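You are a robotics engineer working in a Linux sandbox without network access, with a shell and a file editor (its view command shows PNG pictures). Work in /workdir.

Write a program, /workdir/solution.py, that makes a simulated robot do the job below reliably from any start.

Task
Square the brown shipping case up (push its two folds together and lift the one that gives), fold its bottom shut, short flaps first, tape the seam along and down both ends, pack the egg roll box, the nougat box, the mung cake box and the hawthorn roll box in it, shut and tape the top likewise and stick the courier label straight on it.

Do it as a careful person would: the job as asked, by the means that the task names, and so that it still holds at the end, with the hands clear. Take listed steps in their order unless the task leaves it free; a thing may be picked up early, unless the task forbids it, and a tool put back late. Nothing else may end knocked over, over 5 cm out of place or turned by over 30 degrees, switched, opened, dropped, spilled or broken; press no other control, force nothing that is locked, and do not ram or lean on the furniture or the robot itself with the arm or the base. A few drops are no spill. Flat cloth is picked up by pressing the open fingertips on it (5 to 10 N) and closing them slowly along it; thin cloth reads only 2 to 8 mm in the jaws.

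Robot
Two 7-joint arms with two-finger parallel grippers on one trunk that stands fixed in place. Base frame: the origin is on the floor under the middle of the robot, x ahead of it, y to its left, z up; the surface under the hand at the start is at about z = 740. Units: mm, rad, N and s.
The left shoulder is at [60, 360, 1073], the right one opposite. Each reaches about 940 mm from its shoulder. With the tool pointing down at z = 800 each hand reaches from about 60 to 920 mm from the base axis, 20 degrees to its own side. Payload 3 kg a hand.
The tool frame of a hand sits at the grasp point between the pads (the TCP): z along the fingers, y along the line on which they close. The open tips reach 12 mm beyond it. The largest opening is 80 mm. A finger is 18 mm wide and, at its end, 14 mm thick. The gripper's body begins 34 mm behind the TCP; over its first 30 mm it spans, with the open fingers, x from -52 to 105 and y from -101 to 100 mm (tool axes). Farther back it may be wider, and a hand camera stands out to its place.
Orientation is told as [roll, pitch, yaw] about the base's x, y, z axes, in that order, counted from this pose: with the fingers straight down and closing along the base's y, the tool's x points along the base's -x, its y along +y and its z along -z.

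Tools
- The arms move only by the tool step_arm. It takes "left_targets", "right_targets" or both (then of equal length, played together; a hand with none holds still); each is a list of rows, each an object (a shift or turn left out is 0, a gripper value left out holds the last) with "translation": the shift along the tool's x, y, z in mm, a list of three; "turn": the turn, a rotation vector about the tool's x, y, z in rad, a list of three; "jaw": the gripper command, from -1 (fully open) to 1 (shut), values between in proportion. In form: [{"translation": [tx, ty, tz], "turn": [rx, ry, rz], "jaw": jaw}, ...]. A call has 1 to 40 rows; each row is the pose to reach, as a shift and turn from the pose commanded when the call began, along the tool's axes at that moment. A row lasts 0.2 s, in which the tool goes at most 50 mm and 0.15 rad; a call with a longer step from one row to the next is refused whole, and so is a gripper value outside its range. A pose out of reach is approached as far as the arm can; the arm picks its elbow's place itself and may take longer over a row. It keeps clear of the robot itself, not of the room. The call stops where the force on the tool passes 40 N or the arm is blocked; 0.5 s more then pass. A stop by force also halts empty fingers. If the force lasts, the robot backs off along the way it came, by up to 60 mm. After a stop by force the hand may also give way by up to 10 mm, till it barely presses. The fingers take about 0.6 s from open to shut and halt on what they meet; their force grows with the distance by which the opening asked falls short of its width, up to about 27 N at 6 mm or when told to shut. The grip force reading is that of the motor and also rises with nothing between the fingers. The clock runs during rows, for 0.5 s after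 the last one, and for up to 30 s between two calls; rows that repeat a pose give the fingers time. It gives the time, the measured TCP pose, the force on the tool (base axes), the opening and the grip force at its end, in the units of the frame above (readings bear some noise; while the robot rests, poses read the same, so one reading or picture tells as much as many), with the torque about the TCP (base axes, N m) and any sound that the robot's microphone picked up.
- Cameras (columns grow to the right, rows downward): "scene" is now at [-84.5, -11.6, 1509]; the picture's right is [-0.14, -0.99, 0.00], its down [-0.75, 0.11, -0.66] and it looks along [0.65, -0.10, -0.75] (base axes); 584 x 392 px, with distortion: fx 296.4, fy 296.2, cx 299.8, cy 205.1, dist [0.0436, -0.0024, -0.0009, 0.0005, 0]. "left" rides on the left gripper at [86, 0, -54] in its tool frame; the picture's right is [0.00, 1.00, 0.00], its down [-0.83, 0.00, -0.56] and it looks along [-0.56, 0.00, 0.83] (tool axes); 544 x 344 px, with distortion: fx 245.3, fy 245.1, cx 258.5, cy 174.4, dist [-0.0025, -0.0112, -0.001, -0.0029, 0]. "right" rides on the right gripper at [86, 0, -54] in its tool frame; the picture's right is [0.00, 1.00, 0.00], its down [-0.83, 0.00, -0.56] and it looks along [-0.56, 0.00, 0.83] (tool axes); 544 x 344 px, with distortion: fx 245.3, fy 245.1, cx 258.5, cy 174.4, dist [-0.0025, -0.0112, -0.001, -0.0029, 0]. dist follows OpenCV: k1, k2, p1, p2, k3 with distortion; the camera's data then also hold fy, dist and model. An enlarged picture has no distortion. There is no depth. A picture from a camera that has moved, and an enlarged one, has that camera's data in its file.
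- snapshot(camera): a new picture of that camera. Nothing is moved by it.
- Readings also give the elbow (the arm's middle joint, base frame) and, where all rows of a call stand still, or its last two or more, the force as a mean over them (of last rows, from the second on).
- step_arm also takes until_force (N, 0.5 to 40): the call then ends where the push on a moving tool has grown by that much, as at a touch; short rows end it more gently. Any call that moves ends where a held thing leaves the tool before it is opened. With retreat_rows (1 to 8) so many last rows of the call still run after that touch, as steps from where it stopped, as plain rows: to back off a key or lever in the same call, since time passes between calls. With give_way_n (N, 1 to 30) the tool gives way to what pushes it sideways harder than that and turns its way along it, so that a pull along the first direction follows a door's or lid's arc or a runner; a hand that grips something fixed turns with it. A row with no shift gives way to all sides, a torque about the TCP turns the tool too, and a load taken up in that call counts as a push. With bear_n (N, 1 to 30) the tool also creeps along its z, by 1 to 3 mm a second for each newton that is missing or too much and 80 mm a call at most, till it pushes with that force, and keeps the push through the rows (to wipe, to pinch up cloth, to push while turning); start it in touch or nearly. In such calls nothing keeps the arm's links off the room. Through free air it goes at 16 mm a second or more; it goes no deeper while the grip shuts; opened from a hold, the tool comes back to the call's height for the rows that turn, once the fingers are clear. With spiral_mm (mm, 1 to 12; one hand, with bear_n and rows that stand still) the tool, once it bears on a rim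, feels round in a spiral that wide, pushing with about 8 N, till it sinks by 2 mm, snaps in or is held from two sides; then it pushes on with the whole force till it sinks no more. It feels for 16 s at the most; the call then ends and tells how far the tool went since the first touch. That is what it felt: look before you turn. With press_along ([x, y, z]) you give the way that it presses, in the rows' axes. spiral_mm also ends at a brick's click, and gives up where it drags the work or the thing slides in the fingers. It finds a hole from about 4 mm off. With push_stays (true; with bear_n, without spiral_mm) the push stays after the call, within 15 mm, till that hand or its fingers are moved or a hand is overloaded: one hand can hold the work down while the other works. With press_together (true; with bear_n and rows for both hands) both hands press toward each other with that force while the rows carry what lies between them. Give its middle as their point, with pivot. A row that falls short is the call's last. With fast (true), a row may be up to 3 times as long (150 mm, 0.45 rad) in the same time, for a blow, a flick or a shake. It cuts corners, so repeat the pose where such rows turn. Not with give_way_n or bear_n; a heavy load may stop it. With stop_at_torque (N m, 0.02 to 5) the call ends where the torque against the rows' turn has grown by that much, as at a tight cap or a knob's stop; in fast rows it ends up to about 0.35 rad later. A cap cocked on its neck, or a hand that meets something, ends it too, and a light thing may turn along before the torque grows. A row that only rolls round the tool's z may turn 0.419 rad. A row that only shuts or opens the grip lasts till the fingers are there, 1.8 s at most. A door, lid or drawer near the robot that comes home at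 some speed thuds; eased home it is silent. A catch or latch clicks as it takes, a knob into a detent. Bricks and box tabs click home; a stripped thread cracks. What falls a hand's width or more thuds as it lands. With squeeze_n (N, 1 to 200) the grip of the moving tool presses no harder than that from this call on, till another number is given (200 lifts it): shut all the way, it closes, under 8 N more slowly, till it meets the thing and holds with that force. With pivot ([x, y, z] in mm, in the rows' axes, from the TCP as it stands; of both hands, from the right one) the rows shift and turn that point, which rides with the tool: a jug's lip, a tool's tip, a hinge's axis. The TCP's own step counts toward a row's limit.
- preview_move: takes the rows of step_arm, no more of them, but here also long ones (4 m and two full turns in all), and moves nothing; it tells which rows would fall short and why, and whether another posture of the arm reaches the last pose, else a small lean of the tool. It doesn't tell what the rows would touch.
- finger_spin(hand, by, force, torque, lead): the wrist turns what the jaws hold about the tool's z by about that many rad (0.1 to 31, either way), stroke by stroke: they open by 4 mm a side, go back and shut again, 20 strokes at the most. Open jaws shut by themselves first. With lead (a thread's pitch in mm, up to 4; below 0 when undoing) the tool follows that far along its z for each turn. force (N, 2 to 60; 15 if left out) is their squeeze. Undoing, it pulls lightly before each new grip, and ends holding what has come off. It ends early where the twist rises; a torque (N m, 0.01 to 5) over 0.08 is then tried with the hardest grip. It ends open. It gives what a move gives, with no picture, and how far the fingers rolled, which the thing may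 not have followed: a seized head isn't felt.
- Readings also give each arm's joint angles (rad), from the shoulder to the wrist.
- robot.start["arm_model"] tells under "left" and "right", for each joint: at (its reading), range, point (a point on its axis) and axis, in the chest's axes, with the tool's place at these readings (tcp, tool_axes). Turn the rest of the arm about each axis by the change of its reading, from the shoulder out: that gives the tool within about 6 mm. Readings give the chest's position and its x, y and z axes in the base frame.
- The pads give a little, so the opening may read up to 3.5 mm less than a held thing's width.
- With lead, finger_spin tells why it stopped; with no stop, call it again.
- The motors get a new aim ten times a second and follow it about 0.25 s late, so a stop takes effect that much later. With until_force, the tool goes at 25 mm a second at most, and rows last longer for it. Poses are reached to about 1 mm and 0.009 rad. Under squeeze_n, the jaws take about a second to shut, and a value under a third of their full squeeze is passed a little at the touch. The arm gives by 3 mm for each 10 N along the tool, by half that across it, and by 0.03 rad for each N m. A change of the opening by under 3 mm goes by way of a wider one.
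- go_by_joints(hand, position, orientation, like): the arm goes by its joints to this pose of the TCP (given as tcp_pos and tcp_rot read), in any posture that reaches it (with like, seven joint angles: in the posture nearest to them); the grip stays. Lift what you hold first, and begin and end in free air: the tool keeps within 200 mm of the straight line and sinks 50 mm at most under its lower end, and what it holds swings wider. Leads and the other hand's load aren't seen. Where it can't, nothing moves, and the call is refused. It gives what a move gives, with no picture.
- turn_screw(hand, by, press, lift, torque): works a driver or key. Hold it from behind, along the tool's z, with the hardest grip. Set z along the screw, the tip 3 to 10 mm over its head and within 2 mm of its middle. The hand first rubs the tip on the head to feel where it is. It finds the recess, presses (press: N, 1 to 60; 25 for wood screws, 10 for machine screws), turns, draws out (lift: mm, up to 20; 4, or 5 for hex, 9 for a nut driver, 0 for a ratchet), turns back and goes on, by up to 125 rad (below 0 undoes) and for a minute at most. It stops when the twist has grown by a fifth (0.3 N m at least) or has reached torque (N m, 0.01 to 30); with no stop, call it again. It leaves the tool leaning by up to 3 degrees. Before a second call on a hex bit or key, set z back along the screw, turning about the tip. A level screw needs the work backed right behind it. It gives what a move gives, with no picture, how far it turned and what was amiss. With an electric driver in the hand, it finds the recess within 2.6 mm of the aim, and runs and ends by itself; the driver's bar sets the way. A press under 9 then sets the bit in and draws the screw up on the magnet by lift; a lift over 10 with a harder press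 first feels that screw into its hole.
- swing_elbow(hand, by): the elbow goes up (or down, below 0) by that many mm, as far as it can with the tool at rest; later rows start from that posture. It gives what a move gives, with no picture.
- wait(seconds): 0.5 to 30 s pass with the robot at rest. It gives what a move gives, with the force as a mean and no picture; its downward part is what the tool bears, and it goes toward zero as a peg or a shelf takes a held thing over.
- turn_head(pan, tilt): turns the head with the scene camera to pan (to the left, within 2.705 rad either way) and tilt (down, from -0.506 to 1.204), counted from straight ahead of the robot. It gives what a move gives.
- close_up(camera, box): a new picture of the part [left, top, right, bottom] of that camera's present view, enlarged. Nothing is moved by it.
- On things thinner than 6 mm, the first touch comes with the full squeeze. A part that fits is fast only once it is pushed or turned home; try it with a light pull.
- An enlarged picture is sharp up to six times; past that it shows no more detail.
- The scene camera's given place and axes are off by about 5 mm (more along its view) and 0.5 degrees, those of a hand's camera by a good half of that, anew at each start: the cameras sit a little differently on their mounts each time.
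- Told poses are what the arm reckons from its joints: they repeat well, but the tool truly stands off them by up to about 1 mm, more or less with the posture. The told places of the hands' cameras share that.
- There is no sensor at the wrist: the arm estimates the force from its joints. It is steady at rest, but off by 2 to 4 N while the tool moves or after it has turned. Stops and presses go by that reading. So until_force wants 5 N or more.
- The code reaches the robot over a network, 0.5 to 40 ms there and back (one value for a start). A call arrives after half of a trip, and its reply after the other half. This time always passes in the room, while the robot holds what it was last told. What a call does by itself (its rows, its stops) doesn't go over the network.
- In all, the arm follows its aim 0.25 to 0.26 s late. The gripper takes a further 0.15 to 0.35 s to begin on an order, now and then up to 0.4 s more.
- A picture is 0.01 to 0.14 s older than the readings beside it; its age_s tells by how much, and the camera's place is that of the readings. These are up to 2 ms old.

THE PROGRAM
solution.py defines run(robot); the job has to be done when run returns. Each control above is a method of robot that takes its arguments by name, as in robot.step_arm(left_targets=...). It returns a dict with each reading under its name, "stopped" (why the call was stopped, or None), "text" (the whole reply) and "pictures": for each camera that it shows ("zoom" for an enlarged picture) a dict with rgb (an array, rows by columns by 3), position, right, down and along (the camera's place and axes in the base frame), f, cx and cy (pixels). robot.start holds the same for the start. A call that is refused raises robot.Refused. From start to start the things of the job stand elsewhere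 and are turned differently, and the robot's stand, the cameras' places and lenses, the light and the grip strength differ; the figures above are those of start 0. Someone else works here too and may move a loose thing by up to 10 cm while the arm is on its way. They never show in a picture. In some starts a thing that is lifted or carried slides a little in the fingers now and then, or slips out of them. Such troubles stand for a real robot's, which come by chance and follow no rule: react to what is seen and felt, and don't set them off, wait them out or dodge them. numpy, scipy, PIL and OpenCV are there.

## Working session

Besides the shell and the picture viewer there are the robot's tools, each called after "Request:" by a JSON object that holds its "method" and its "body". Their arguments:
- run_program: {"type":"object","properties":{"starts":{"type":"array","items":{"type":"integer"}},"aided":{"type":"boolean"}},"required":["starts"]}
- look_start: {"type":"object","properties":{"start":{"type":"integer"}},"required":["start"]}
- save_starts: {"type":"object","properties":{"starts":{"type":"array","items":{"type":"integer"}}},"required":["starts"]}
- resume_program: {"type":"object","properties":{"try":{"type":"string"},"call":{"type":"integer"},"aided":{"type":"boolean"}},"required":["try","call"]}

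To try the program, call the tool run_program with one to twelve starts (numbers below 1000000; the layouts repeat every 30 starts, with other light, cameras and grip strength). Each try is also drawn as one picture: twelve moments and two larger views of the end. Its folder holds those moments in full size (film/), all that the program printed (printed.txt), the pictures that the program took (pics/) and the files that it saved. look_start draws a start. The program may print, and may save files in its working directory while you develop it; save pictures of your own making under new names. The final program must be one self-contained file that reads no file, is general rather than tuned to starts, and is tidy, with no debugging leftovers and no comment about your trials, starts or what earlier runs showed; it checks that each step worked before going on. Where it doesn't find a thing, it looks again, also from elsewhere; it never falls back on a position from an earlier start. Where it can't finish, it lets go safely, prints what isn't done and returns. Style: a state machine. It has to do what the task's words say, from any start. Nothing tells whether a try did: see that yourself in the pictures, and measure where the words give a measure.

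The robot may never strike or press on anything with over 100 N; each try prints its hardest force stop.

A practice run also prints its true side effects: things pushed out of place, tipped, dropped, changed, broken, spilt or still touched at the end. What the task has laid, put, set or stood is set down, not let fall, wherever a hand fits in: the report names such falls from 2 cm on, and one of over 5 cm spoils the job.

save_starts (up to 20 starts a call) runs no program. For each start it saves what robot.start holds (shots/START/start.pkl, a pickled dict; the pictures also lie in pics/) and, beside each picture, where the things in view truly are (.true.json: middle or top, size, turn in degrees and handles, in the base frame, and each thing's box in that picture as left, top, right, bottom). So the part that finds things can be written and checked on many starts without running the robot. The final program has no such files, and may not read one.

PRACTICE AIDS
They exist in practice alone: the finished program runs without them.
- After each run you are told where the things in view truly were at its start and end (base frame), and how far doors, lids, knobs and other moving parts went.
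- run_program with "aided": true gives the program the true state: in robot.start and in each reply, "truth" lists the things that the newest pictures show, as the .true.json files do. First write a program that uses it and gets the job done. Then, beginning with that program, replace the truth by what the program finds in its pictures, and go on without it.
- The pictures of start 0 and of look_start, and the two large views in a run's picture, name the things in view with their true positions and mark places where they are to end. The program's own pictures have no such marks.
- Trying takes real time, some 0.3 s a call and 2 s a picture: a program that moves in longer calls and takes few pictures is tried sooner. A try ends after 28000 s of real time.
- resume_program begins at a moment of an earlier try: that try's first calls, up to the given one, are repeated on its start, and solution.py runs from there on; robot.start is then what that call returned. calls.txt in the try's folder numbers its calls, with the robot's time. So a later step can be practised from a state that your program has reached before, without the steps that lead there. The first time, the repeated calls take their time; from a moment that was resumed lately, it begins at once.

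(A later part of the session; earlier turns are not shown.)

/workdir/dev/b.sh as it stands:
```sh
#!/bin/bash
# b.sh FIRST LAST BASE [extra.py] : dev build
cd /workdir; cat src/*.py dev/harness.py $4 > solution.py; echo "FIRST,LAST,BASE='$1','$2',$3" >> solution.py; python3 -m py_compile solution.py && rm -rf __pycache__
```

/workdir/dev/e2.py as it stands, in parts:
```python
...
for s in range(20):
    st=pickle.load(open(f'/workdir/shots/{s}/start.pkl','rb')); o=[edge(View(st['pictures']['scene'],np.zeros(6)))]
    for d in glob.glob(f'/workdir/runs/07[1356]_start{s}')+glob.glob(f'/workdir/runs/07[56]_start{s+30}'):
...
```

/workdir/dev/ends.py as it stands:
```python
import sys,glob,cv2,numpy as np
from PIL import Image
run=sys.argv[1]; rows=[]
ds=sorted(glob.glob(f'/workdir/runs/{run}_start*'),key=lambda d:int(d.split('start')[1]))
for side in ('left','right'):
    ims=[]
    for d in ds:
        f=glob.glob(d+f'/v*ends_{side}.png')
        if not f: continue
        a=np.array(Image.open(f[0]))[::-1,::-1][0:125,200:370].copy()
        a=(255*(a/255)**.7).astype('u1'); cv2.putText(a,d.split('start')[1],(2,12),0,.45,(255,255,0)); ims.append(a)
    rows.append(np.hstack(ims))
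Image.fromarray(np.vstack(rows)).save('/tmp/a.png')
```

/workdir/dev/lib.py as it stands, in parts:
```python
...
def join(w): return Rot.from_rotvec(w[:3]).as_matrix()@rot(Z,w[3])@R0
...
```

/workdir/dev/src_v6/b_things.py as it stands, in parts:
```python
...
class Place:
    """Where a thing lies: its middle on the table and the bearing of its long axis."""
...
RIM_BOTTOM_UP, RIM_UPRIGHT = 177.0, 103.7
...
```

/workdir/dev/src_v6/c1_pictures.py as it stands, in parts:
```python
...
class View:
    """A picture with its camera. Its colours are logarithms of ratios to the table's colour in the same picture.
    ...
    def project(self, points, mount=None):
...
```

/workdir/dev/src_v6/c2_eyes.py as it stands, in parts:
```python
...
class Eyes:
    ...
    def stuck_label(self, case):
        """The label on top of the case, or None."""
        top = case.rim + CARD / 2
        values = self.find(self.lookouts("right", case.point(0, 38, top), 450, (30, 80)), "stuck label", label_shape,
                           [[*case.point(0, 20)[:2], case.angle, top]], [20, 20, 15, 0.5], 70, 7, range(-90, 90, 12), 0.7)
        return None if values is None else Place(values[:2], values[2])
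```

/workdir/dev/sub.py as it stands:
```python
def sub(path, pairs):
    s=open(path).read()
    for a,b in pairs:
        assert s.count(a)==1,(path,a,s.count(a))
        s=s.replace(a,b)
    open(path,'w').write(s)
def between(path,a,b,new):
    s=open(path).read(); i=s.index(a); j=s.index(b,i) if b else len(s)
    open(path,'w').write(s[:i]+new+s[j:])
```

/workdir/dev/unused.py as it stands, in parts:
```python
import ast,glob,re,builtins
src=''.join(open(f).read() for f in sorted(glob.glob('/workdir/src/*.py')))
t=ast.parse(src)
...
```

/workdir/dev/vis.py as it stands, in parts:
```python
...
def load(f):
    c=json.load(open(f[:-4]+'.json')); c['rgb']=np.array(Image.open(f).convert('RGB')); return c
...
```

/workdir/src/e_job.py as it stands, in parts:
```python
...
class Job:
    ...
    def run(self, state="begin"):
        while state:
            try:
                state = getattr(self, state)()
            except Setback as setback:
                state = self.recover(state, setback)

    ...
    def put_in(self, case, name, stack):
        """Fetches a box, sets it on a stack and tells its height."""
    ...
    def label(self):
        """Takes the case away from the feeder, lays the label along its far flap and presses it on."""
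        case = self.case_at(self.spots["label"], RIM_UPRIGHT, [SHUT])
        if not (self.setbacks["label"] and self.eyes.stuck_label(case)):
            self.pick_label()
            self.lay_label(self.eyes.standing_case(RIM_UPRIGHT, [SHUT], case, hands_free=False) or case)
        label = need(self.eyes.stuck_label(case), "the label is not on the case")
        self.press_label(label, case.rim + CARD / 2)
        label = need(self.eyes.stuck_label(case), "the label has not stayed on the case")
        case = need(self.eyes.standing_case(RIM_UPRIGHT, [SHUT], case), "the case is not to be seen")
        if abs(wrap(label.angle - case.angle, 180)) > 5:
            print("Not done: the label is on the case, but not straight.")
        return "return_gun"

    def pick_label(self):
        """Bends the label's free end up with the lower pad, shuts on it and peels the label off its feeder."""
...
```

View /tmp/a.png

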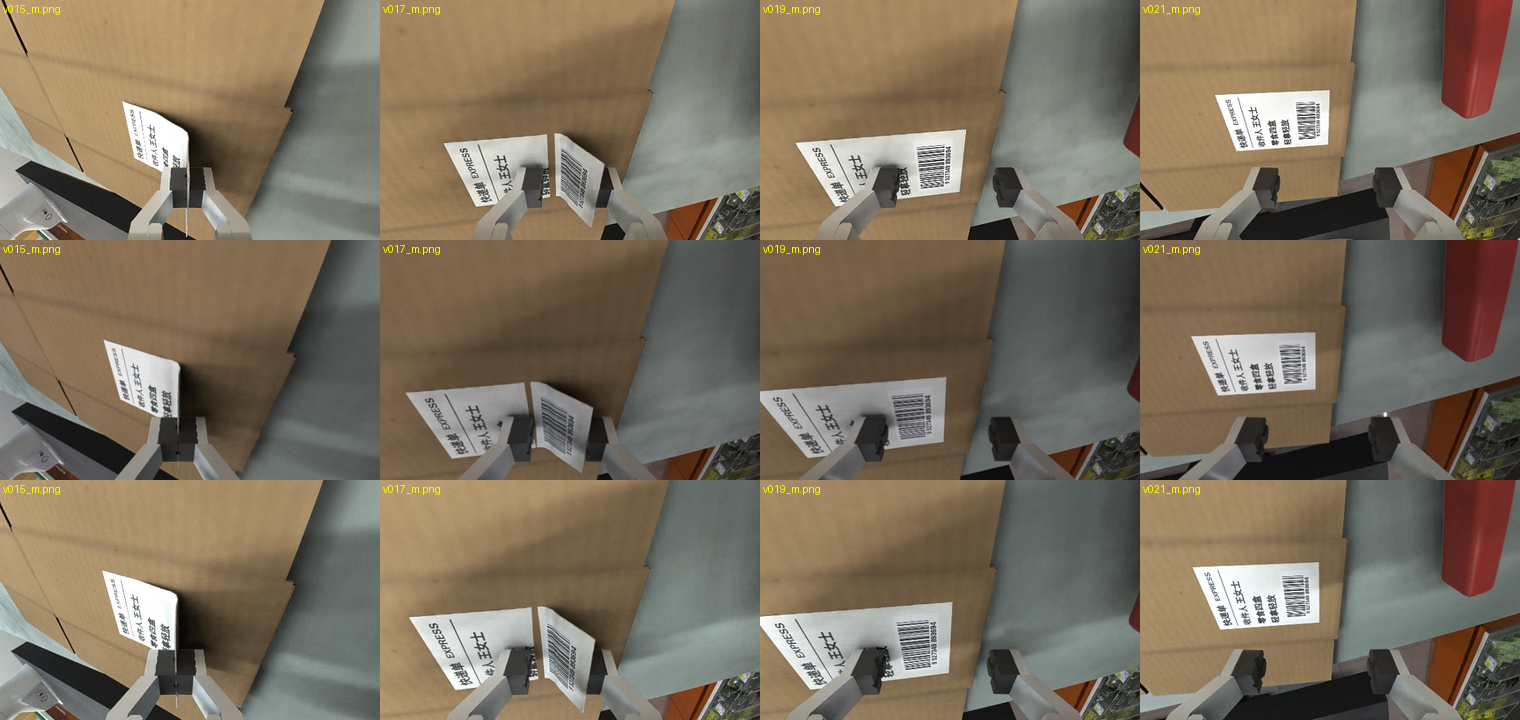

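```bash
cd /workdir; cat > dev/z1.py <<'E'

def setup(job):
    job.spots['label']=Place([482,-150],-90)
    job.pick_label=lambda: None
    real=job.case_at
    job.case_at=lambda *a: Place([483.2,-148],-89.9,rim=RIM_UPRIGHT)
E
dev/b.sh label return_gun 471 dev/z1.py
```

```text
(no output)
```

Request:
{"method": "resume_program", "body": {"try": "077_start18", "call": 471, "aided": true}}

```text
start 18: the program ran to its end; ended at 1003 s after 22 calls; force stops 0; side effects: none; picture: runs/081_start18/film.png
truly, at the start (base frame, mm): brown shipping case middle [609.0, -204.0, 742.0], turned -84.0 degrees; egg roll box middle [659.0, 253.0, 767.0], turned -35.0 degrees; brown shipping case inside top [565.0, -208.0, 818.0], turned -84.0 degrees; nougat box middle [608.0, 187.0, 763.0], turned -40.0 degrees; mung cake box middle [752.0, 180.0, 765.0], turned -41.0 degrees; hawthorn roll box middle [701.0, 114.0, 766.0], turned -36.0 degrees; courier label middle [824.0, -168.0, 815.0], turned -60.0 degrees; green order tray middle [680.0, 183.0, 746.0], turned -128.0 degrees; brown shipping case back bottom flap middle [536.0, -362.0, 751.0], turned to 0.0 degrees (shut 90.0, open 0.0); brown shipping case front bottom flap middle [521.0, -212.0, 742.0], turned to 0.0 degrees (shut 90.0, open 0.0); brown shipping case left bottom flap middle [521.0, -177.0, 748.0], turned to 0.0 degrees (shut 90.0, open 0.0); brown shipping case back wall middle [624.0, -353.0, 751.0], turned to 178.0 degrees (shut 90.0, open 0.0); brown shipping case left wall middle [606.0, -169.0, 748.0], turned to 2.0 degrees (shut 90.0, open 0.0); brown shipping case back top flap middle [712.0, -344.0, 751.0], turned to 0.0 degrees (shut 90.0, open 0.0); brown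 shipping case front top flap middle [698.0, -195.0, 742.0], turned to 0.0 degrees (shut 90.0, open 0.0); brown shipping case left top flap middle [690.0, -160.0, 748.0], turned to 0.0 degrees (shut 90.0, open 0.0)
truly, at the end (base frame, mm): brown shipping case middle [561.0, -142.0, 792.0], turned -89.0 degrees; courier label middle [530.0, -139.0, 845.0], turned 1.0 degrees; red tape gun middle [495.0, -626.0, 769.0], turned -12.0 degrees; brown shipping case right top flap middle [484.0, -220.0, 839.0], turned to 89.7 degrees (shut 90.0, open 0.0); brown shipping case right wall middle [486.0, -258.0, 792.0], turned to 87.5 degrees (shut 90.0, open 0.0); brown shipping case back top flap middle [446.0, -150.0, 843.0], turned to 89.8 degrees (shut 90.0, open 0.0); brown shipping case front top flap middle [523.0, -143.0, 843.0], turned to 90.0 degrees (shut 90.0, open 0.0); brown shipping case back wall middle [408.0, -150.0, 792.0], turned to 92.5 degrees (shut 90.0, open 0.0); green order tray middle [680.0, 183.0, 746.0], turned -128.0 degrees; brown shipping case back bottom flap middle [446.0, -150.0, 742.0], turned to 90.0 degrees (shut 90.0, open 0.0)
truly, parts that move: brown shipping case back bottom flap turns from 90 (shut) to 0 (open) degrees: 0 at the start, 0 to 90 on the way, 90 at the end; brown shipping case front bottom flap turns from 90 (shut) to 0 (open) degrees: 0 at the start, 0 to 0 on the way, 0 at the end; brown shipping case left bottom flap turns from 90 (shut) to 0 (open) degrees: 0 at the start, 0 to 0 on the way, 0 at the end; brown shipping case back wall turns from 90 (shut) to 0 (open) degrees: 178 at the start, 92.5 to 178 on the way, 92.5 at the end; brown shipping case left wall turns from 90 (shut) to 0 (open) degrees: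 2 at the start, 2 to 87.5 on the way, 87.5 at the end; brown shipping case back top flap turns from 90 (shut) to 0 (open) degrees: 0 at the start, 0 to 89.9 on the way, 89.8 at the end; brown shipping case front top flap turns from 90 (shut) to 0 (open) degrees: 0 at the start, 0 to 90 on the way, 90 at the end; brown shipping case left top flap turns from 90 (shut) to 0 (open) degrees: 0 at the start, 0 to 89.7 on the way, 89.7 at the end
```

```bash
cd /workdir; cut -c1-150 runs/081_start18/log.txt | sed 's/q\[[^]]*\]*//g' | grep -v " rest "
```

```text
== label from call 471 t 944.9
473 SEE standing_case  [ 489.2 -146.1] -89.2 flaps=[101.8 90. 82.8 90.2] err[ 4.8 4.5 -0.2] [0.95] z792.0 btf=90 bw=92 ftf=90 ltf=90 lw=88 rtf=90 rw=8
474 lay_label R[ 526.8 -141.4 934.6] F[ 3. -2. 1.] g0.4  
475 lay_label R[ 527.7 -172.6 872.8] F[2. 1. 2.] g0.4  
476 lay_label R[ 528.4 -167.3 859.8] F[ 1. -6. 12.] g30.4  
477 lay_label R[ 529.2 -179.2 861. ] F[2. 3. 8.] g60.4  
478 lay_label R[ 527.7 -181.5 918. ] F[ 2. -1. -0.] g60.0  
482 MOVED courier label [819.0, -171.0, 941.0] -60.0 -> [530.0, -139.0, 846.0] 1.0 tilt 0
482 SEE stuck_label  [ 534.4 -136.1] -88.1 err[4.4 2.9 0.9] [1.0] tilt0 z[845.0, 847.0]
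483 press_label R[ 533.2 -106.2 898. ] F[ 2. -1. 2.] g0.0  
484 press_label R[ 533.8 -106.2 863.6] F[ 1. -2. 1.] g0.0  
485 press_label R[ 535.1 -166.3 863.4] F[ 2. -2. 1.] g0.0  
486 press_label R[ 534.9 -166.2 863.4] F[ 2. -1. 1.] g25.8  
487 press_label R[ 532.8 -105.9 863.2] F[ 1. -1. 1.] g25.8  
488 press_label R[ 532.8 -106.1 936.8] F[ 1. -1. 1.] g25.8  
491 SEE stuck_label  [ 534.2 -135.8] -88.7 err[4.2 3.2 0.3] [1.0] tilt0 z[845.0, 845.0]
492 SEE standing_case  [ 490. -142.4] -89.1 flaps=[96.8 90. 82.6 90.2] err[ 5.6 4.2 -0.1] [0.79] z792.0 btf=90 bw=92 ftf=90 rtf=90 rw=88
== stopped at call 492
END {'name': 'courier label', 'centre': [530.0, -139.0, 845.0], 'size': [60.0, 90.0, 0.0], 'yaw': 1.0, 'tilt': 0, 'foot_top_z': [845.0, 845.0]} {'name
```

```bash
cd /workdir; cat > /tmp/ed.py <<'E'
exec(open('dev/sub.py').read())
sub('src/e_job.py',[('''        if not (self.setbacks["label"] and self.eyes.stuck_label(case)):
            self.pick_label()
''','''        again = self.setbacks["label"]
        if not (again and self.eyes.stuck_label(case)):
            # A label that is neither on the case nor on its feeder still clings to a finger.
            if not again or self.eyes.label():
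                self.pick_label()
''')])
E
python3 /tmp/ed.py; cat > /tmp/t.py <<'E'
import json,glob,pickle,numpy as np
from PIL import Image
exec(''.join(open(f).read() for f in sorted(glob.glob('/workdir/src/*.py'))))
ims=[]
for s in range(20):
    st=pickle.load(open(f'shots/{s}/start.pkl','rb'))
    v=View(st['pictures']['scene'],np.zeros(6))
    x,y=np.mgrid[1100:100:-8,800:-1200:-8]; g=np.stack([x,y,np.full_like(x,740)],-1).astype(float)
    p=v.project(g).astype(np.float32); im=cv2.remap(st['pictures']['scene']['rgb'],p[...,0],p[...,1],cv2.INTER_LINEAR)
    for (X,Y) in ((475,230),(535,-625)): cv2.circle(im,((800-Y)//8,(1100-X)//8),3,(255,0,255),-1)
    cv2.putText(im,str(s),(2,12),0,.45,(255,255,0)); ims.append(im)
Image.fromarray(np.vstack([np.hstack(ims[i:i+5]) for i in range(0,20,5)])).save('/tmp/a.png')
E
python3 /tmp/t.py
```

```text
(no output)
```

View /tmp/a.png

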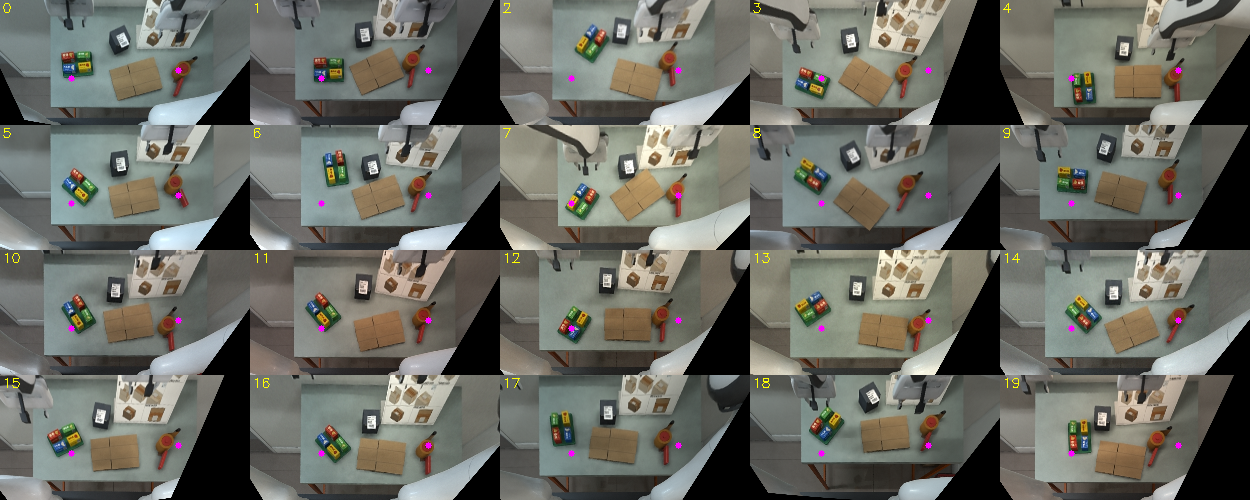

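```bash
cd /workdir; for s in 9 48 39 30 33 35 37 40 41 18; do echo -n "s$s edge $(grep -m1 'SEE table_edge' runs/077_start$s/log.txt | awk '{print $4}') "; grep -c "put_in.*STOP" runs/077_start$s/log.txt | tr '\n' ' '; grep "SEE is_packed" runs/077_start$s/log.txt | sed 's/.*box \(True\|False\).*tilt\([0-9]*\) z\[\([0-9]*\).0, \([0-9]*\).0\]/\1:\2:\3-\4/' | cut -c1-20 | tr '\n' ' '; echo; done; sed -n '/== pack/,/== shut_top/p' runs/077_start35/log.txt | grep " put_in " | sed 's/q\[[^]]*\]*//g' | cut -c1-80 | awk 'NR%5==3'; grep -B3 -A12 "!!" runs/077_start40/log.txt | sed 's/q\[[^]]*\]*//g' | cut -c1-140 | head -24; python3 dev/ends.py 077
```

```text
s9 edge 351 0 True:0:747-785 True:0:747-777 True:0:777-811 True:0:785-821 
s48 edge 405 0 True:0:747-785 True:0:747-777 True:0:777-811 True:0:785-821 
s39 edge 357 0 True:0:747-785 False:0:748-778 True:0:747-777 True:0:777-811 True:0:785-821 
s30 edge 237 0 True:0:747-785 True:0:747-777 True:0:777-811 True:0:785-821 
s33 edge 243 0 True:0:747-785 True:0:747-777 False:0:748-782 True:0:777-811 True:0:785-821 
s35 edge 303 0 True:0:747-785 True:0:747-777 True:0:777-811 True:0:785-821 
s37 edge 297 0 True:0:747-785 True:0:747-777 True:0:777-811 True:0:785-821 
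s40 edge 258 0 True:0:747-785 True:0:747-777 True:0:777-811 True:0:785-821 
s41 edge 255 0 True:0:747-785 True:0:747-777 True:0:777-811 True:0:785-821 
s18 edge 405 0 True:0:747-785 False:0:748-778 True:0:747-777 True:0:777-811 True:0:785-821 
234 put_in L[ 490.4 -121.1 792.6] F[ 2. 2. -0.] g46.6  
255 put_in L[ 452.8 -182.2 790.2] F[-0. 1. -0.] g47.7  
276 put_in L[ 452.4 -182.7 817.1] F[ 1. -1. -0.] g47.7  
297 put_in L[ 491.5 -119.7 827.5] F[ 1. 0. -1.] g47.7  
132 SEE handle  [ -0.6 -12.4] trueNone [] {'name': 'red tape gun', 'centre': [499.0, -625.0, 789.0], 'size': [307.0, 125.0, 58.0], 'yaw': -1
133 tape R[ 461.4 -635.3 1019.6] F[ 2. 2. -2.] g0.0  
134 tape R[ 461.9 -634.3 1019.2] F[ 2. 3. -2.] g0.0   STOP stopped in row 1 (right hand): the held thing left the tool; the commanded pose i
!! Setback while taping the bottom: a move was cut short (stopped in row 1 (right hand): the held thing left the tool; the commanded pose is
135 put_gun R[ 461.1 -634.6 1019.3] F[ 3. 0. -2.] g59.4  
136 put_gun R[ 461.2 -634.3 1118.6] F[ 2. 2. -2.] g59.4  
137 rest R[ 429.6 -480.4 1040.2] F[ 3. 0. -3.] g79.6  
138 rest R[ 429.5 -479.9 1040. ] F[ 2. 1. -2.] g79.6  
139 rest R[ 429.5 -479.9 1040.1] F[ 2. 1. -2.] g79.6  
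140 rest R[ 429.6 -479.6 1040. ] F[ 2. 1. -1.] g79.6  
141 let_go L[ 421.8 -190.8 1057.3] F[ 1. -0. -1.] g79.6  
142 rest L[ 420.5 339.8 1042.9] F[ 1. -2. -1.] g79.6  
143 rest L[ 420. 340.1 1040.1] F[ 1. -0. 0.] g79.6  
== clear_gun from call 143 t 291.4
144 MOVED red tape gun [499.0, -625.0, 789.0] -12.0 -> [443.0, -643.0, 769.0] -10.0 tilt 0
144 SEE gun  [ 480.5 -639.7] -9.1 face=1 err[-1.3 0.9 0.9] [0.91] tilt0
```

View /tmp/a.png

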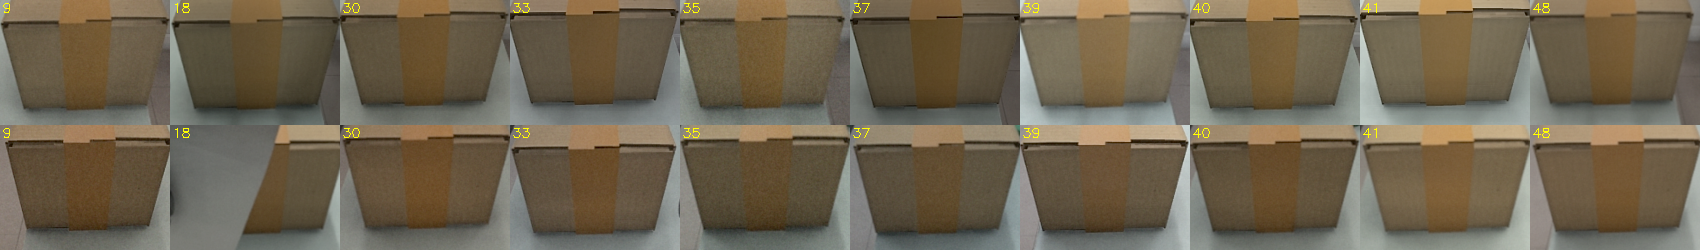

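```bash
cd /workdir; cat > /tmp/ed.py <<'E'
exec(open('dev/sub.py').read())
sub('src/e_job.py',[('''            except Setback as setback:
                state = self.recover''','''            except (Setback, self.arms.robot.Refused) as setback:
                state = self.recover''')])
E
python3 /tmp/ed.py; awk 'length>120 {print FILENAME":"FNR":"$0}' src/*.py | sed 's/^src\///' | wc -l;  awk 'length>124 {print FILENAME":"FNR":"$0}' src/*.py | sed 's/^src\///'; which black autopep8 yapf ruff
```

```text
44
c1_pictures.py:181:            np.array([gun.point(u, face * GUN_GRIP[1] + v, GUN_GRIP[2] + h) for u in (GUN_TAIL, front) for v, h in section])]
c1_pictures.py:206:            solids.append(sheet([middle + side * half * way - width * tube.across for side in (-1, 1)], 2 * width * tube.across))
c2_eyes.py:28:        self.arms.travel(**{hand: (at_height(point, TABLE + height - 54) - (distance - 86) * way, tool_axes(-UP, -way), 80)})
e_job.py:85:        spots = self.spots = {name: Place([max(x, edge + margin), y], angle) for name, (x, y, angle, margin) in SPOTS.items()}
e_job.py:180:        need(not arms.move(right=raised(gun, camera, 0), step=5, hold=1, feel=12), "the way to the gun's handle is not free")
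e_job.py:184:        arms.move(right=[raised(gun, camera, angle) for angle in range(10, 81, 10)] + [raised(gun, camera, 85, above=45)], step=12)
e_job.py:295:            fold = case.point(HINGE + shift(angle) + np.interp(angle, [0, 90, 180], [0, CARD, 0]), 0, CARD) + 150 * spoke(case, angle)
e_job.py:303:            arms.travel(left=(brace(first, -20)[0] + 170 * UP - 60 * right, *brace(first, -20)[1:]), right=(p + 170 * UP, axes, 80))
e_job.py:309:        arms.move(left=[arms.shifted("left", z * UP - d * right) for d, z in ((4, 0), (8, 0), (14, 0), (30, 8), (70, 150))], step=20)
e_job.py:311:        arms.move(right=[cradle(a, 0, np.interp(a, [100, 160], [-4, 4])) for a in range(130, 99, -5)], step=6, twist=3.5, hold=2)
e_job.py:312:        arms.move(right=[arms.shifted("right", 30 * right + 30 * UP), arms.shifted("right", 100 * right + 60 * UP)], step=10)
e_job.py:382:        arms.move(**both([poses(start + 30 * UP, case.angle, -180)] + [poses(high, -100, roll) for roll in range(-165, 1, 15)]
e_job.py:431:        arms.move(**{hand: [spread_long(case, hand, 0, 10)] + [spread_long(case, hand, -a) for a in np.linspace(0, angle, 10)]
e_job.py:458:        half_done = [(out, out, *untouched[2:]), (out, out, 54, 54), (-10, out, 54, 54), (50, out, 65, 65), (50, 50, 65, 65), SHUT]
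e_job.py:472:        arms.travel(**{hand: [(case.point(SIDE[hand] * 150, SIDE[hand] * 60, case.rim + 170), at_short(case, hand, 0, 1)[1]),
e_job.py:474:        arms.move(**{hand: [at_short(case, hand, first, 1, 10)] + [at_short(case, hand, a, 1) for a in np.linspace(first, last, 13)]
e_job.py:476:        arms.move(**{hand: [at_short(case, hand, a, 1) for a in (105, 90, 75, 60, 45)] + [at_short(case, hand, 45, 1, above=70)]
e_job.py:485:            return hold_top(case, "right", 55 * cos(angle) - SHORT_FLAP_DROP + above, HALF_LONG - 55 * sin(angle) - 14, 50, gap=0)
e_job.py:510:        arms.move(right=[fold_long(case, "right", a) for a in np.linspace(far, 88, 12)] + [fold_long(case, "right", 90, -4)],
e_job.py:516:        arms.move(left=[hold_top(case, "left", 0, 47 * cos(yaw) - 2, 47 * sin(yaw) - 21, yaw) for yaw in (0, 13, 26)], twist=4)
e_job.py:518:        arms.move(right=[arms.shifted("right", 30 * UP + 20 * case.across), arms.shifted("right", 120 * UP + 130 * case.across)],
e_job.py:730:        label = need(self.close_in("right", label, lambda at, back: label_grip(at, 0, 46, -back, 8), (90, 35), self.eyes.label),
e_job.py:748:        arms.move(right=[over_flap(case, 22 + more / 2, more / 20 - 1, -6, 30 + more) for more in range(5, 31, 5)], step=1, hold=3)
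e_job.py:762:            arms.move(right=[dab(along, height, gap) for along in places for height in (6, 3, 1.5, 0, -1.5, -3, -4, -4, -4, 6)],which: no black in (/usr/local/sbin:/usr/local/bin:/usr/sbin:/usr/bin:/sbin:/bin)
which: no autopep8 in (/usr/local/sbin:/usr/local/bin:/usr/sbin:/usr/bin:/sbin:/bin)
which: no yapf in (/usr/local/sbin:/usr/local/bin:/usr/sbin:/usr/bin:/sbin:/bin)
which: no ruff in (/usr/local/sbin:/usr/local/bin:/usr/sbin:/usr/bin:/sbin:/bin)
```

```bash
cd /workdir && wc -l src/*.py && awk 'length>120 {print FILENAME":"FNR":"$0}' src/*.py | head -60; cat dev/sub.py
```

```text
  232 src/a_base.py
   58 src/b_things.py
  225 src/c1_pictures.py
  223 src/c2_eyes.py
  147 src/d_moves.py
  769 src/e_job.py
 1654 total
src/a_base.py:129:        """Goes to a pose by the joints, ending in the posture nearest to the given one; tells whether there was a way."""
src/c1_pictures.py:63:                         lens["cy"] + lens.get("fy", lens["f"]) * (y * scale + 2 * p2 * x * y + p1 * (r2 + 2 * y * y))], -1)
src/c1_pictures.py:181:            np.array([gun.point(u, face * GUN_GRIP[1] + v, GUN_GRIP[2] + h) for u in (GUN_TAIL, front) for v, h in section])]
src/c1_pictures.py:186:    return [block(Place(values[:2], values[2]), (-LABEL_LENGTH / 2, LABEL_LENGTH / 2), (-LABEL_WIDTH / 2, LABEL_WIDTH / 2),
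src/c1_pictures.py:206:            solids.append(sheet([middle + side * half * way - width * tube.across for side in (-1, 1)], 2 * width * tube.across))
src/c1_pictures.py:219:        out, way = (side * slant, LONG_FLAP_HALF * case.along) if is_long else (side * case.along, SHORT_FLAP_HALF * slant)
src/c1_pictures.py:224:            solids.append(sheet(edge + (rim - 101 + drop) * UP, -FLAP * UP + (values[4] * case.across if is_long else 0)))
src/c2_eyes.py:20:        half = np.minimum(np.array([1 / 2, 1 / 3]) * width * whole.picture["f"] / whole.depth(point), whole.size / 2 - 1)
src/c2_eyes.py:28:        self.arms.travel(**{hand: (at_height(point, TABLE + height - 54) - (distance - 86) * way, tool_axes(-UP, -way), 80)})
src/c2_eyes.py:43:            fits = [fit([view], colour, model, search(view, colour, model, start, reach, step, turns), spread, 1.4 * step)
src/c2_eyes.py:104:        values = self.find(views, "card", lambda v: case_shape(v, case.rim), [[*case.middle[:2], case.angle, 0, 0, *SHUT]],
src/c2_eyes.py:199:        return None if values is None else Place(values[:2], values[2], foot=values[3], width=values[4], height=values[5])
src/c2_eyes.py:210:            values = self.find([self.snapshot("right")], "label", label_shape, [[*near.middle[:2], near.angle, FEEDER_TOP]],
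src/c2_eyes.py:222:                           [[*case.point(0, 20)[:2], case.angle, top]], [20, 20, 15, 0.5], 70, 7, range(-90, 90, 12), 0.7)
src/e_job.py:85:        spots = self.spots = {name: Place([max(x, edge + margin), y], angle) for name, (x, y, angle, margin) in SPOTS.items()}
src/e_job.py:94:        """Lowers a hand towards a thing, looking at each height; tells where it lies, or None if it is no longer there."""
src/e_job.py:116:        need(need(self.eyes.gun(), "the gun is not to be seen").is_at(self.gun_home, 25, 12), "the gun is not in its place")
src/e_job.py:180:        need(not arms.move(right=raised(gun, camera, 0), step=5, hold=1, feel=12), "the way to the gun's handle is not free")
src/e_job.py:184:        arms.move(right=[raised(gun, camera, angle) for angle in range(10, 81, 10)] + [raised(gun, camera, 85, above=45)], step=12)
src/e_job.py:295:            fold = case.point(HINGE + shift(angle) + np.interp(angle, [0, 90, 180], [0, CARD, 0]), 0, CARD) + 150 * spoke(case, angle)
src/e_job.py:303:            arms.travel(left=(brace(first, -20)[0] + 170 * UP - 60 * right, *brace(first, -20)[1:]), right=(p + 170 * UP, axes, 80))
src/e_job.py:309:        arms.move(left=[arms.shifted("left", z * UP - d * right) for d, z in ((4, 0), (8, 0), (14, 0), (30, 8), (70, 150))], step=20)
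src/e_job.py:310:        arms.move(right=[cradle(a, 0, 7 if a <= 120 else 5) for a in (*range(95, 131, 5), 133)], step=6, twist=3.5, hold=2)
src/e_job.py:311:        arms.move(right=[cradle(a, 0, np.interp(a, [100, 160], [-4, 4])) for a in range(130, 99, -5)], step=6, twist=3.5, hold=2)
src/e_job.py:312:        arms.move(right=[arms.shifted("right", 30 * right + 30 * UP), arms.shifted("right", 100 * right + 60 * UP)], step=10)
src/e_job.py:378:            return clamp_poses(point, angle, roll, np.interp(roll, [-180, -135, -90, -45, 0], [-45, -30, 0, 20, 25]), half)
src/e_job.py:382:        arms.move(**both([poses(start + 30 * UP, case.angle, -180)] + [poses(high, -100, roll) for roll in range(-165, 1, 15)]
src/e_job.py:431:        arms.move(**{hand: [spread_long(case, hand, 0, 10)] + [spread_long(case, hand, -a) for a in np.linspace(0, angle, 10)]
src/e_job.py:442:        arms.move(**{hand: [at_short(case, hand, -a, -1) for a in (45, 30, 18)] + [at_short(case, hand, -18, -1, above=70)]
src/e_job.py:458:        half_done = [(out, out, *untouched[2:]), (out, out, 54, 54), (-10, out, 54, 54), (50, out, 65, 65), (50, 50, 65, 65), SHUT]
src/e_job.py:472:        arms.travel(**{hand: [(case.point(SIDE[hand] * 150, SIDE[hand] * 60, case.rim + 170), at_short(case, hand, 0, 1)[1]),
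src/e_job.py:474:        arms.move(**{hand: [at_short(case, hand, first, 1, 10)] + [at_short(case, hand, a, 1) for a in np.linspace(first, last, 13)]
src/e_job.py:476:        arms.move(**{hand: [at_short(case, hand, a, 1) for a in (105, 90, 75, 60, 45)] + [at_short(case, hand, 45, 1, above=70)]
src/e_job.py:485:            return hold_top(case, "right", 55 * cos(angle) - SHORT_FLAP_DROP + above, HALF_LONG - 55 * sin(angle) - 14, 50, gap=0)
src/e_job.py:510:        arms.move(right=[fold_long(case, "right", a) for a in np.linspace(far, 88, 12)] + [fold_long(case, "right", 90, -4)],
src/e_job.py:516:        arms.move(left=[hold_top(case, "left", 0, 47 * cos(yaw) - 2, 47 * sin(yaw) - 21, yaw) for yaw in (0, 13, 26)], twist=4)
src/e_job.py:518:        arms.move(right=[arms.shifted("right", 30 * UP + 20 * case.across), arms.shifted("right", 120 * UP + 130 * case.across)],
src/e_job.py:589:            arms.move(right=[slid(gun_pose(case, *place, reach), slide) for place in places], step=step, twist=4.5, hold=3)
src/e_job.py:619:        free = roll((end + 3, 10, 10), (end + 14, 9, 10), (end + 19, 4, 20), (end + 22, 0, 76), (end + 22, -14, 76), step=8)
src/e_job.py:730:        label = need(self.close_in("right", label, lambda at, back: label_grip(at, 0, 46, -back, 8), (90, 35), self.eyes.label),
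src/e_job.py:744:        arms.move(right=[over_flap(case, 59.5 * cos(slope) - 38, 59.5 * sin(slope) + 14.3) for slope in range(62, 0, -10)],
src/e_job.py:747:                         ((16, 20, 8), (13.5, 12, 16), (8.5, 3, 24), (2.5, -6, 30), (-1, -6, 30))], step=2, twist=3, hold=2)
src/e_job.py:748:        arms.move(right=[over_flap(case, 22 + more / 2, more / 20 - 1, -6, 30 + more) for more in range(5, 31, 5)], step=1, hold=3)
src/e_job.py:762:            arms.move(right=[dab(along, height, gap) for along in places for height in (6, 3, 1.5, 0, -1.5, -3, -4, -4, -4, 6)],
def sub(path, pairs):
    s=open(path).read()
    for a,b in pairs:
        assert s.count(a)==1,(path,a,s.count(a))
        s=s.replace(a,b)
    open(path,'w').write(s)
def between(path,a,b,new):
    s=open(path).read(); i=s.index(a); j=s.index(b,i) if b else len(s)
    open(path,'w').write(s[:i]+new+s[j:])
```

```bash
cd /workdir && cat src/a_base.py src/b_things.py
```

```text
"""Squares a flat shipping case, shuts and tapes its bottom, packs four boxes, shuts and tapes its top and labels it.

Lengths are in mm, angles in degrees, forces in N; places are in the robot's base frame.
A pose is (TCP position, tool axes) or (TCP position, tool axes, jaw opening); None keeps a part as it is.
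"""
import warnings
from collections import Counter
from contextlib import suppress

import cv2
import numpy as np
from scipy.optimize import least_squares
from scipy.spatial.transform import Rotation
from scipy.stats import theilslopes

UP = np.array([0.0, 0.0, 1.0])
FINGERS_DOWN = np.diag([-1.0, 1.0, -1.0])
HANDS = ("left", "right")
SIDE = {"left": -1, "right": 1}
TABLE = 740.0
SHOULDER = {hand: np.array([60.0, -360.0 * SIDE[hand], 1073.0]) for hand in HANDS}


class Setback(Exception):
    """A step did not go as it should."""


def need(result, complaint):
    """Passes on what was found or checked, or raises a setback."""
    if not result:
        raise Setback(complaint)
    return result


# ---------------------------------------------------------------- geometry

def cos(angle):
    return np.cos(np.radians(angle))


def sin(angle):
    return np.sin(np.radians(angle))


def unit(v):
    return np.asarray(v, float) / np.linalg.norm(v)


def heading(angle):
    return np.array([cos(angle), sin(angle), 0.0])


def bearing(v):
    return np.degrees(np.arctan2(v[1], v[0]))


def wrap(angle, period=360.0):
    return (angle + period / 2) % period - period / 2


def turn(axis, angle):
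    return Rotation.from_rotvec(unit(axis) * np.radians(angle)).as_matrix()


def at_height(p, z):
    return np.array([p[0], p[1], z], float)


def tool_axes(fingers, camera):
    """Tool axes with the fingers along one direction and the camera on the side of the other."""
    z = unit(fingers)
    x = unit(camera - z * (camera @ z))
    return np.c_[x, np.cross(z, x), z]


def leaning(towards, angle):
    """Direction of fingers that point down while the wrist leans towards a level direction."""
    return -UP * cos(angle) - towards * sin(angle)


def lean_and_yaw(axes, lowest_yaw):
    """Splits tool axes into a lean (rotation vector) and a yaw within one turn above lowest_yaw."""
    normal = np.cross(-UP, axes[:, 2])
    size = np.linalg.norm(normal)
    lean = normal / max(size, 1e-9) * np.arctan2(size, -axes[2, 2])
    camera = Rotation.from_rotvec(-lean).apply(axes[:, 0])
    return np.r_[lean, np.radians((bearing(-camera) - lowest_yaw) % 360 + lowest_yaw)]


def from_lean_and_yaw(w):
    return (Rotation.from_rotvec(w[:3]) * Rotation.from_rotvec(UP * w[3])).as_matrix() @ FINGERS_DOWN


# ---------------------------------------------------------------- arms

class Arms:
    """Moves the hands through poses in the base frame and keeps track of what was last commanded."""

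    REST = {"left": ([420.0, 340.0, 1040.0], [0.0, -0.5, 0.0, 2.7, 0.0, 1.0, 0.0]),
            "right": ([430.0, -480.0, 1040.0], [-0.3, -0.4, 0.0, 2.6, 0.0, 1.0, -0.3])}
    LOWEST_YAW = {"left": -240, "right": -110}

    def __init__(self, robot):
        self.robot = robot
        self.reading = robot.start
        self.aim = {hand: self.pose(hand) for hand in HANDS}
        self.sounds = []

    def pose(self, hand):
        axes = Rotation.from_euler("xyz", self.reading[hand + "_tcp_rot"]).as_matrix() @ FINGERS_DOWN
        return np.array(self.reading[hand + "_tcp_pos"], float), axes

    def force(self, hand):
        return np.array(self.reading.get(hand + "_mean force") or self.reading[hand + "_force"], float)

    def gap(self, hand):
        return self.reading[hand + "_finger_gap"]

    def call(self, control, **arguments):
        """Uses a control of the robot; a refusal gives None."""
        try:
            self.reading = getattr(self.robot, control)(**arguments)
        except self.robot.Refused:
            return None
        self.sounds += str(self.reading.get("heard") or "").replace(",", " ").split()
        return self.reading

    def swing(self, hand, pose, posture):
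        """Goes to a pose by the joints, ending in the posture nearest to the given one; tells whether there was a way."""
        with warnings.catch_warnings():
            warnings.simplefilter("ignore")
            angles = Rotation.from_matrix(pose[1] @ FINGERS_DOWN).as_euler("xyz")
        reply = self.call("go_by_joints", hand=hand, position=[float(v) for v in pose[0]],
                          orientation=angles.tolist(), like=list(posture))
        if not reply:
            return False
        if reply["stopped"]:
            self.aim[hand] = self.pose(hand)
            raise Setback(f"the {hand} arm was stopped ({reply['stopped']})")
        self.aim[hand] = np.array(pose[0], float), pose[1]
        return True

    def move(self, step=40.0, twist=7.5, hold=0, feel=None, **paths):
        """Takes the hands together through their poses in straight lines, step mm and twist degrees a row.

        With feel (N), the move ends at a touch; the result tells whether it did."""
        def line(start, end):
            rotation = Rotation.from_matrix(start[1].T @ end[1]).as_rotvec()
            count = max(np.linalg.norm(end[0] - start[0]) / step, np.degrees(np.linalg.norm(rotation)) / twist)
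            return count, lambda k: start[1] @ Rotation.from_rotvec(rotation * k).as_matrix()

        rows = self._rows(paths, lambda hand: line)
        return self._play({hand: r + r[-1:] * hold for hand, r in rows.items()}, feel)

    def travel(self, hold=0, pace=1.0, **paths):
        """Like move, at a share of full speed, with each hand turning the way round that its wrist allows."""
        def way_of(hand):
            offset = self.aim[hand][0] - SHOULDER[hand]
            roll = np.degrees(self.reading[hand + "_joint angles"][6])
            now = [lean_and_yaw(self.aim[hand][1], bearing(offset) - SIDE[hand] * roll - 180)]

            def line(start, end):
                before = now[0]
                after = before if end[1] is start[1] else lean_and_yaw(end[1], self.LOWEST_YAW[hand])
                now[0] = after
                angle = np.linalg.norm(after[:3] - before[:3]) + abs(after[3] - before[3])
                count = max(np.linalg.norm(end[0] - start[0]) / 42, angle / 0.135) / pace
                return count, lambda k: from_lean_and_yaw(before + (after - before) * k)
            return line

        rows = self._rows(paths, way_of)
        self._play({hand: r + r[-1:] * hold for hand, r in rows.items()}, None)

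    def _rows(self, paths, way_of):
        paths = {hand: path if isinstance(path, list) else [path] for hand, path in paths.items()}
        lines = {hand: way_of(hand) for hand in paths}
        now = {hand: self.aim[hand] for hand in paths}
        rows = {hand: [] for hand in paths}
        for i in range(max(map(len, paths.values()))):
            legs = {}
            for hand, path in paths.items():
                p, axes, gap = (*path[i], None)[:3] if i < len(path) else (None, None, None)
                end = now[hand][0] if p is None else np.array(p, float), now[hand][1] if axes is None else axes
                legs[hand] = (now[hand][0], end[0], gap, *lines[hand](now[hand], end))
                now[hand] = end
            count = max(1, *(int(np.ceil(leg[3] - 1e-6)) for leg in legs.values()))
            for hand, (start, end, gap, _, axes_at) in legs.items():
                rows[hand] += [(start + (end - start) * k / count, axes_at(k / count), gap)
                               for k in range(1, count + 1)]
        return rows

    def _play(self, rows, feel):
        while any(rows.values()):
            count = min(40, *map(len, rows.values()))
            for hand in rows:
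                for k in range(count):
                    if Rotation.from_matrix(self.aim[hand][1].T @ rows[hand][k][1]).magnitude() > 2.8:
                        count = k
                        break
            arguments = {"until_force": feel} if feel else {}
            for hand in rows:
                origin, own = self.aim[hand]
                arguments[hand + "_targets"] = [
                    {"translation": (own.T @ (p - origin)).tolist(),
                     "turn": Rotation.from_matrix(own.T @ axes).as_rotvec().tolist(),
                     **({} if gap is None else {"jaw": float(1 - gap / 40)})}
                    for p, axes, gap in rows[hand][:count]]
            reply = need(self.call("step_arm", **arguments), "the robot refused a move")
            short = "out of reach" in reply["text"]
            missed = max(np.linalg.norm(self.pose(hand)[0] - rows[hand][count - 1][0]) for hand in rows)
            for hand in rows:
                self.aim[hand] = self.pose(hand) if reply["stopped"] or short else rows[hand][count - 1][:2]
                rows[hand] = rows[hand][count:]
            if reply["stopped"] and feel:
                return True
            if reply["stopped"] or short and missed > 8:
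                raise Setback(f"a move was cut short ({reply['stopped'] or 'out of reach'})")
        return False

    def shifted(self, hand, by, gap=None):
        return self.aim[hand][0] + by, None, gap

    def grip(self, hand, gap):
        self.move(hold=6, **{hand: (None, None, gap)})
        return self.gap(hand)

    def rest(self, *hands):
        """Takes hands that are in free air up and back to their own sides."""
        self.travel(**{hand: [(at_height(self.aim[hand][0], max(self.aim[hand][0][2], 1000)), None),
                              (self.REST[hand][0], FINGERS_DOWN, 80)] for hand in hands})
        for hand in hands:
            self.swing(hand, (self.REST[hand][0], FINGERS_DOWN), self.REST[hand][1])


# ---------------------------------------------------------------- the things of the job

class Place:
    """Where a thing lies: its middle on the table and the bearing of its long axis."""

    def __init__(self, middle, angle, **more):
        self.middle = at_height(middle, TABLE)
        self.angle = float(angle)
        self.along = heading(angle)
        self.across = np.cross(UP, self.along)
        self.__dict__.update(more)

    def point(self, along=0.0, across=0.0, height=0.0):
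        return self.middle + along * self.along + across * self.across + height * UP

    def is_at(self, other, distance, angle):
        return np.linalg.norm(self.middle - other.middle) < distance and abs(wrap(self.angle - other.angle)) < angle


# The case: half lengths to the hinges of its flaps, and the heights of the long flaps' hinges.
CARD = 3.5
FLAP = 75.0
HALF_LONG, HALF_SHORT = 112.0, 77.0
RIM_BOTTOM_UP, RIM_UPRIGHT = 177.0, 103.7
SHORT_FLAP_DROP = 4.0
LONG_FLAP_HALF, SHORT_FLAP_HALF = 108.0, 71.5

# On the lying case, from the middle of its lower wall: the fold on the left and the hinge on the right.
FOLD, HINGE = 111.5, 108.5

# Angles of the far, near, right and left flaps, inward from upright.
OPEN, SPREAD, SHUT = (0, 0, 0, 0), (-44, -44, -30, -30), (90, 90, 90, 90)

# Where the work is done, within reach in every posture that the job needs: x, y, bearing, and the least
# distance from the table's near edge.
SPOTS = {"blank": (452, -286, -90, 45), "case": (468, -160, -120, 50), "roomy": (435, -228, -120, 45),
         "label": (377, -150, -90, 77), "gun": (535, -625, -12, 110), "box": (380, 230, 0, 70)}

# The tape gun, from the middle of its roll: where it is held, the end of its handle and its nose.
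GUN_GRIP = (-71.0, -25.5, 29.0)
GUN_TAIL, GUN_NOSE = -186.0, 116.0

# Its roller, from the place where it is held.
ROLLER_REACH, ROLLER_LEAD = 175.0, 32.5

# How far the tape runs down each end.
TAPE_LEG = 48.0

# The label bends at a third and two thirds of its length; it lies this high on its feeder.
LABEL_LENGTH, LABEL_WIDTH, FEEDER_TOP = 90.0, 60.0, 75.0

# The boxes in the order of packing, with their heights.
BOXES = {"egg roll box": 38, "nougat box": 30, "mung cake box": 34, "hawthorn roll box": 36}

# The two stacks in the case: the place along it, and the lean with which the gripper's body clears the nearer end.
STACKS = ((-47, 22), (35, -16))
```

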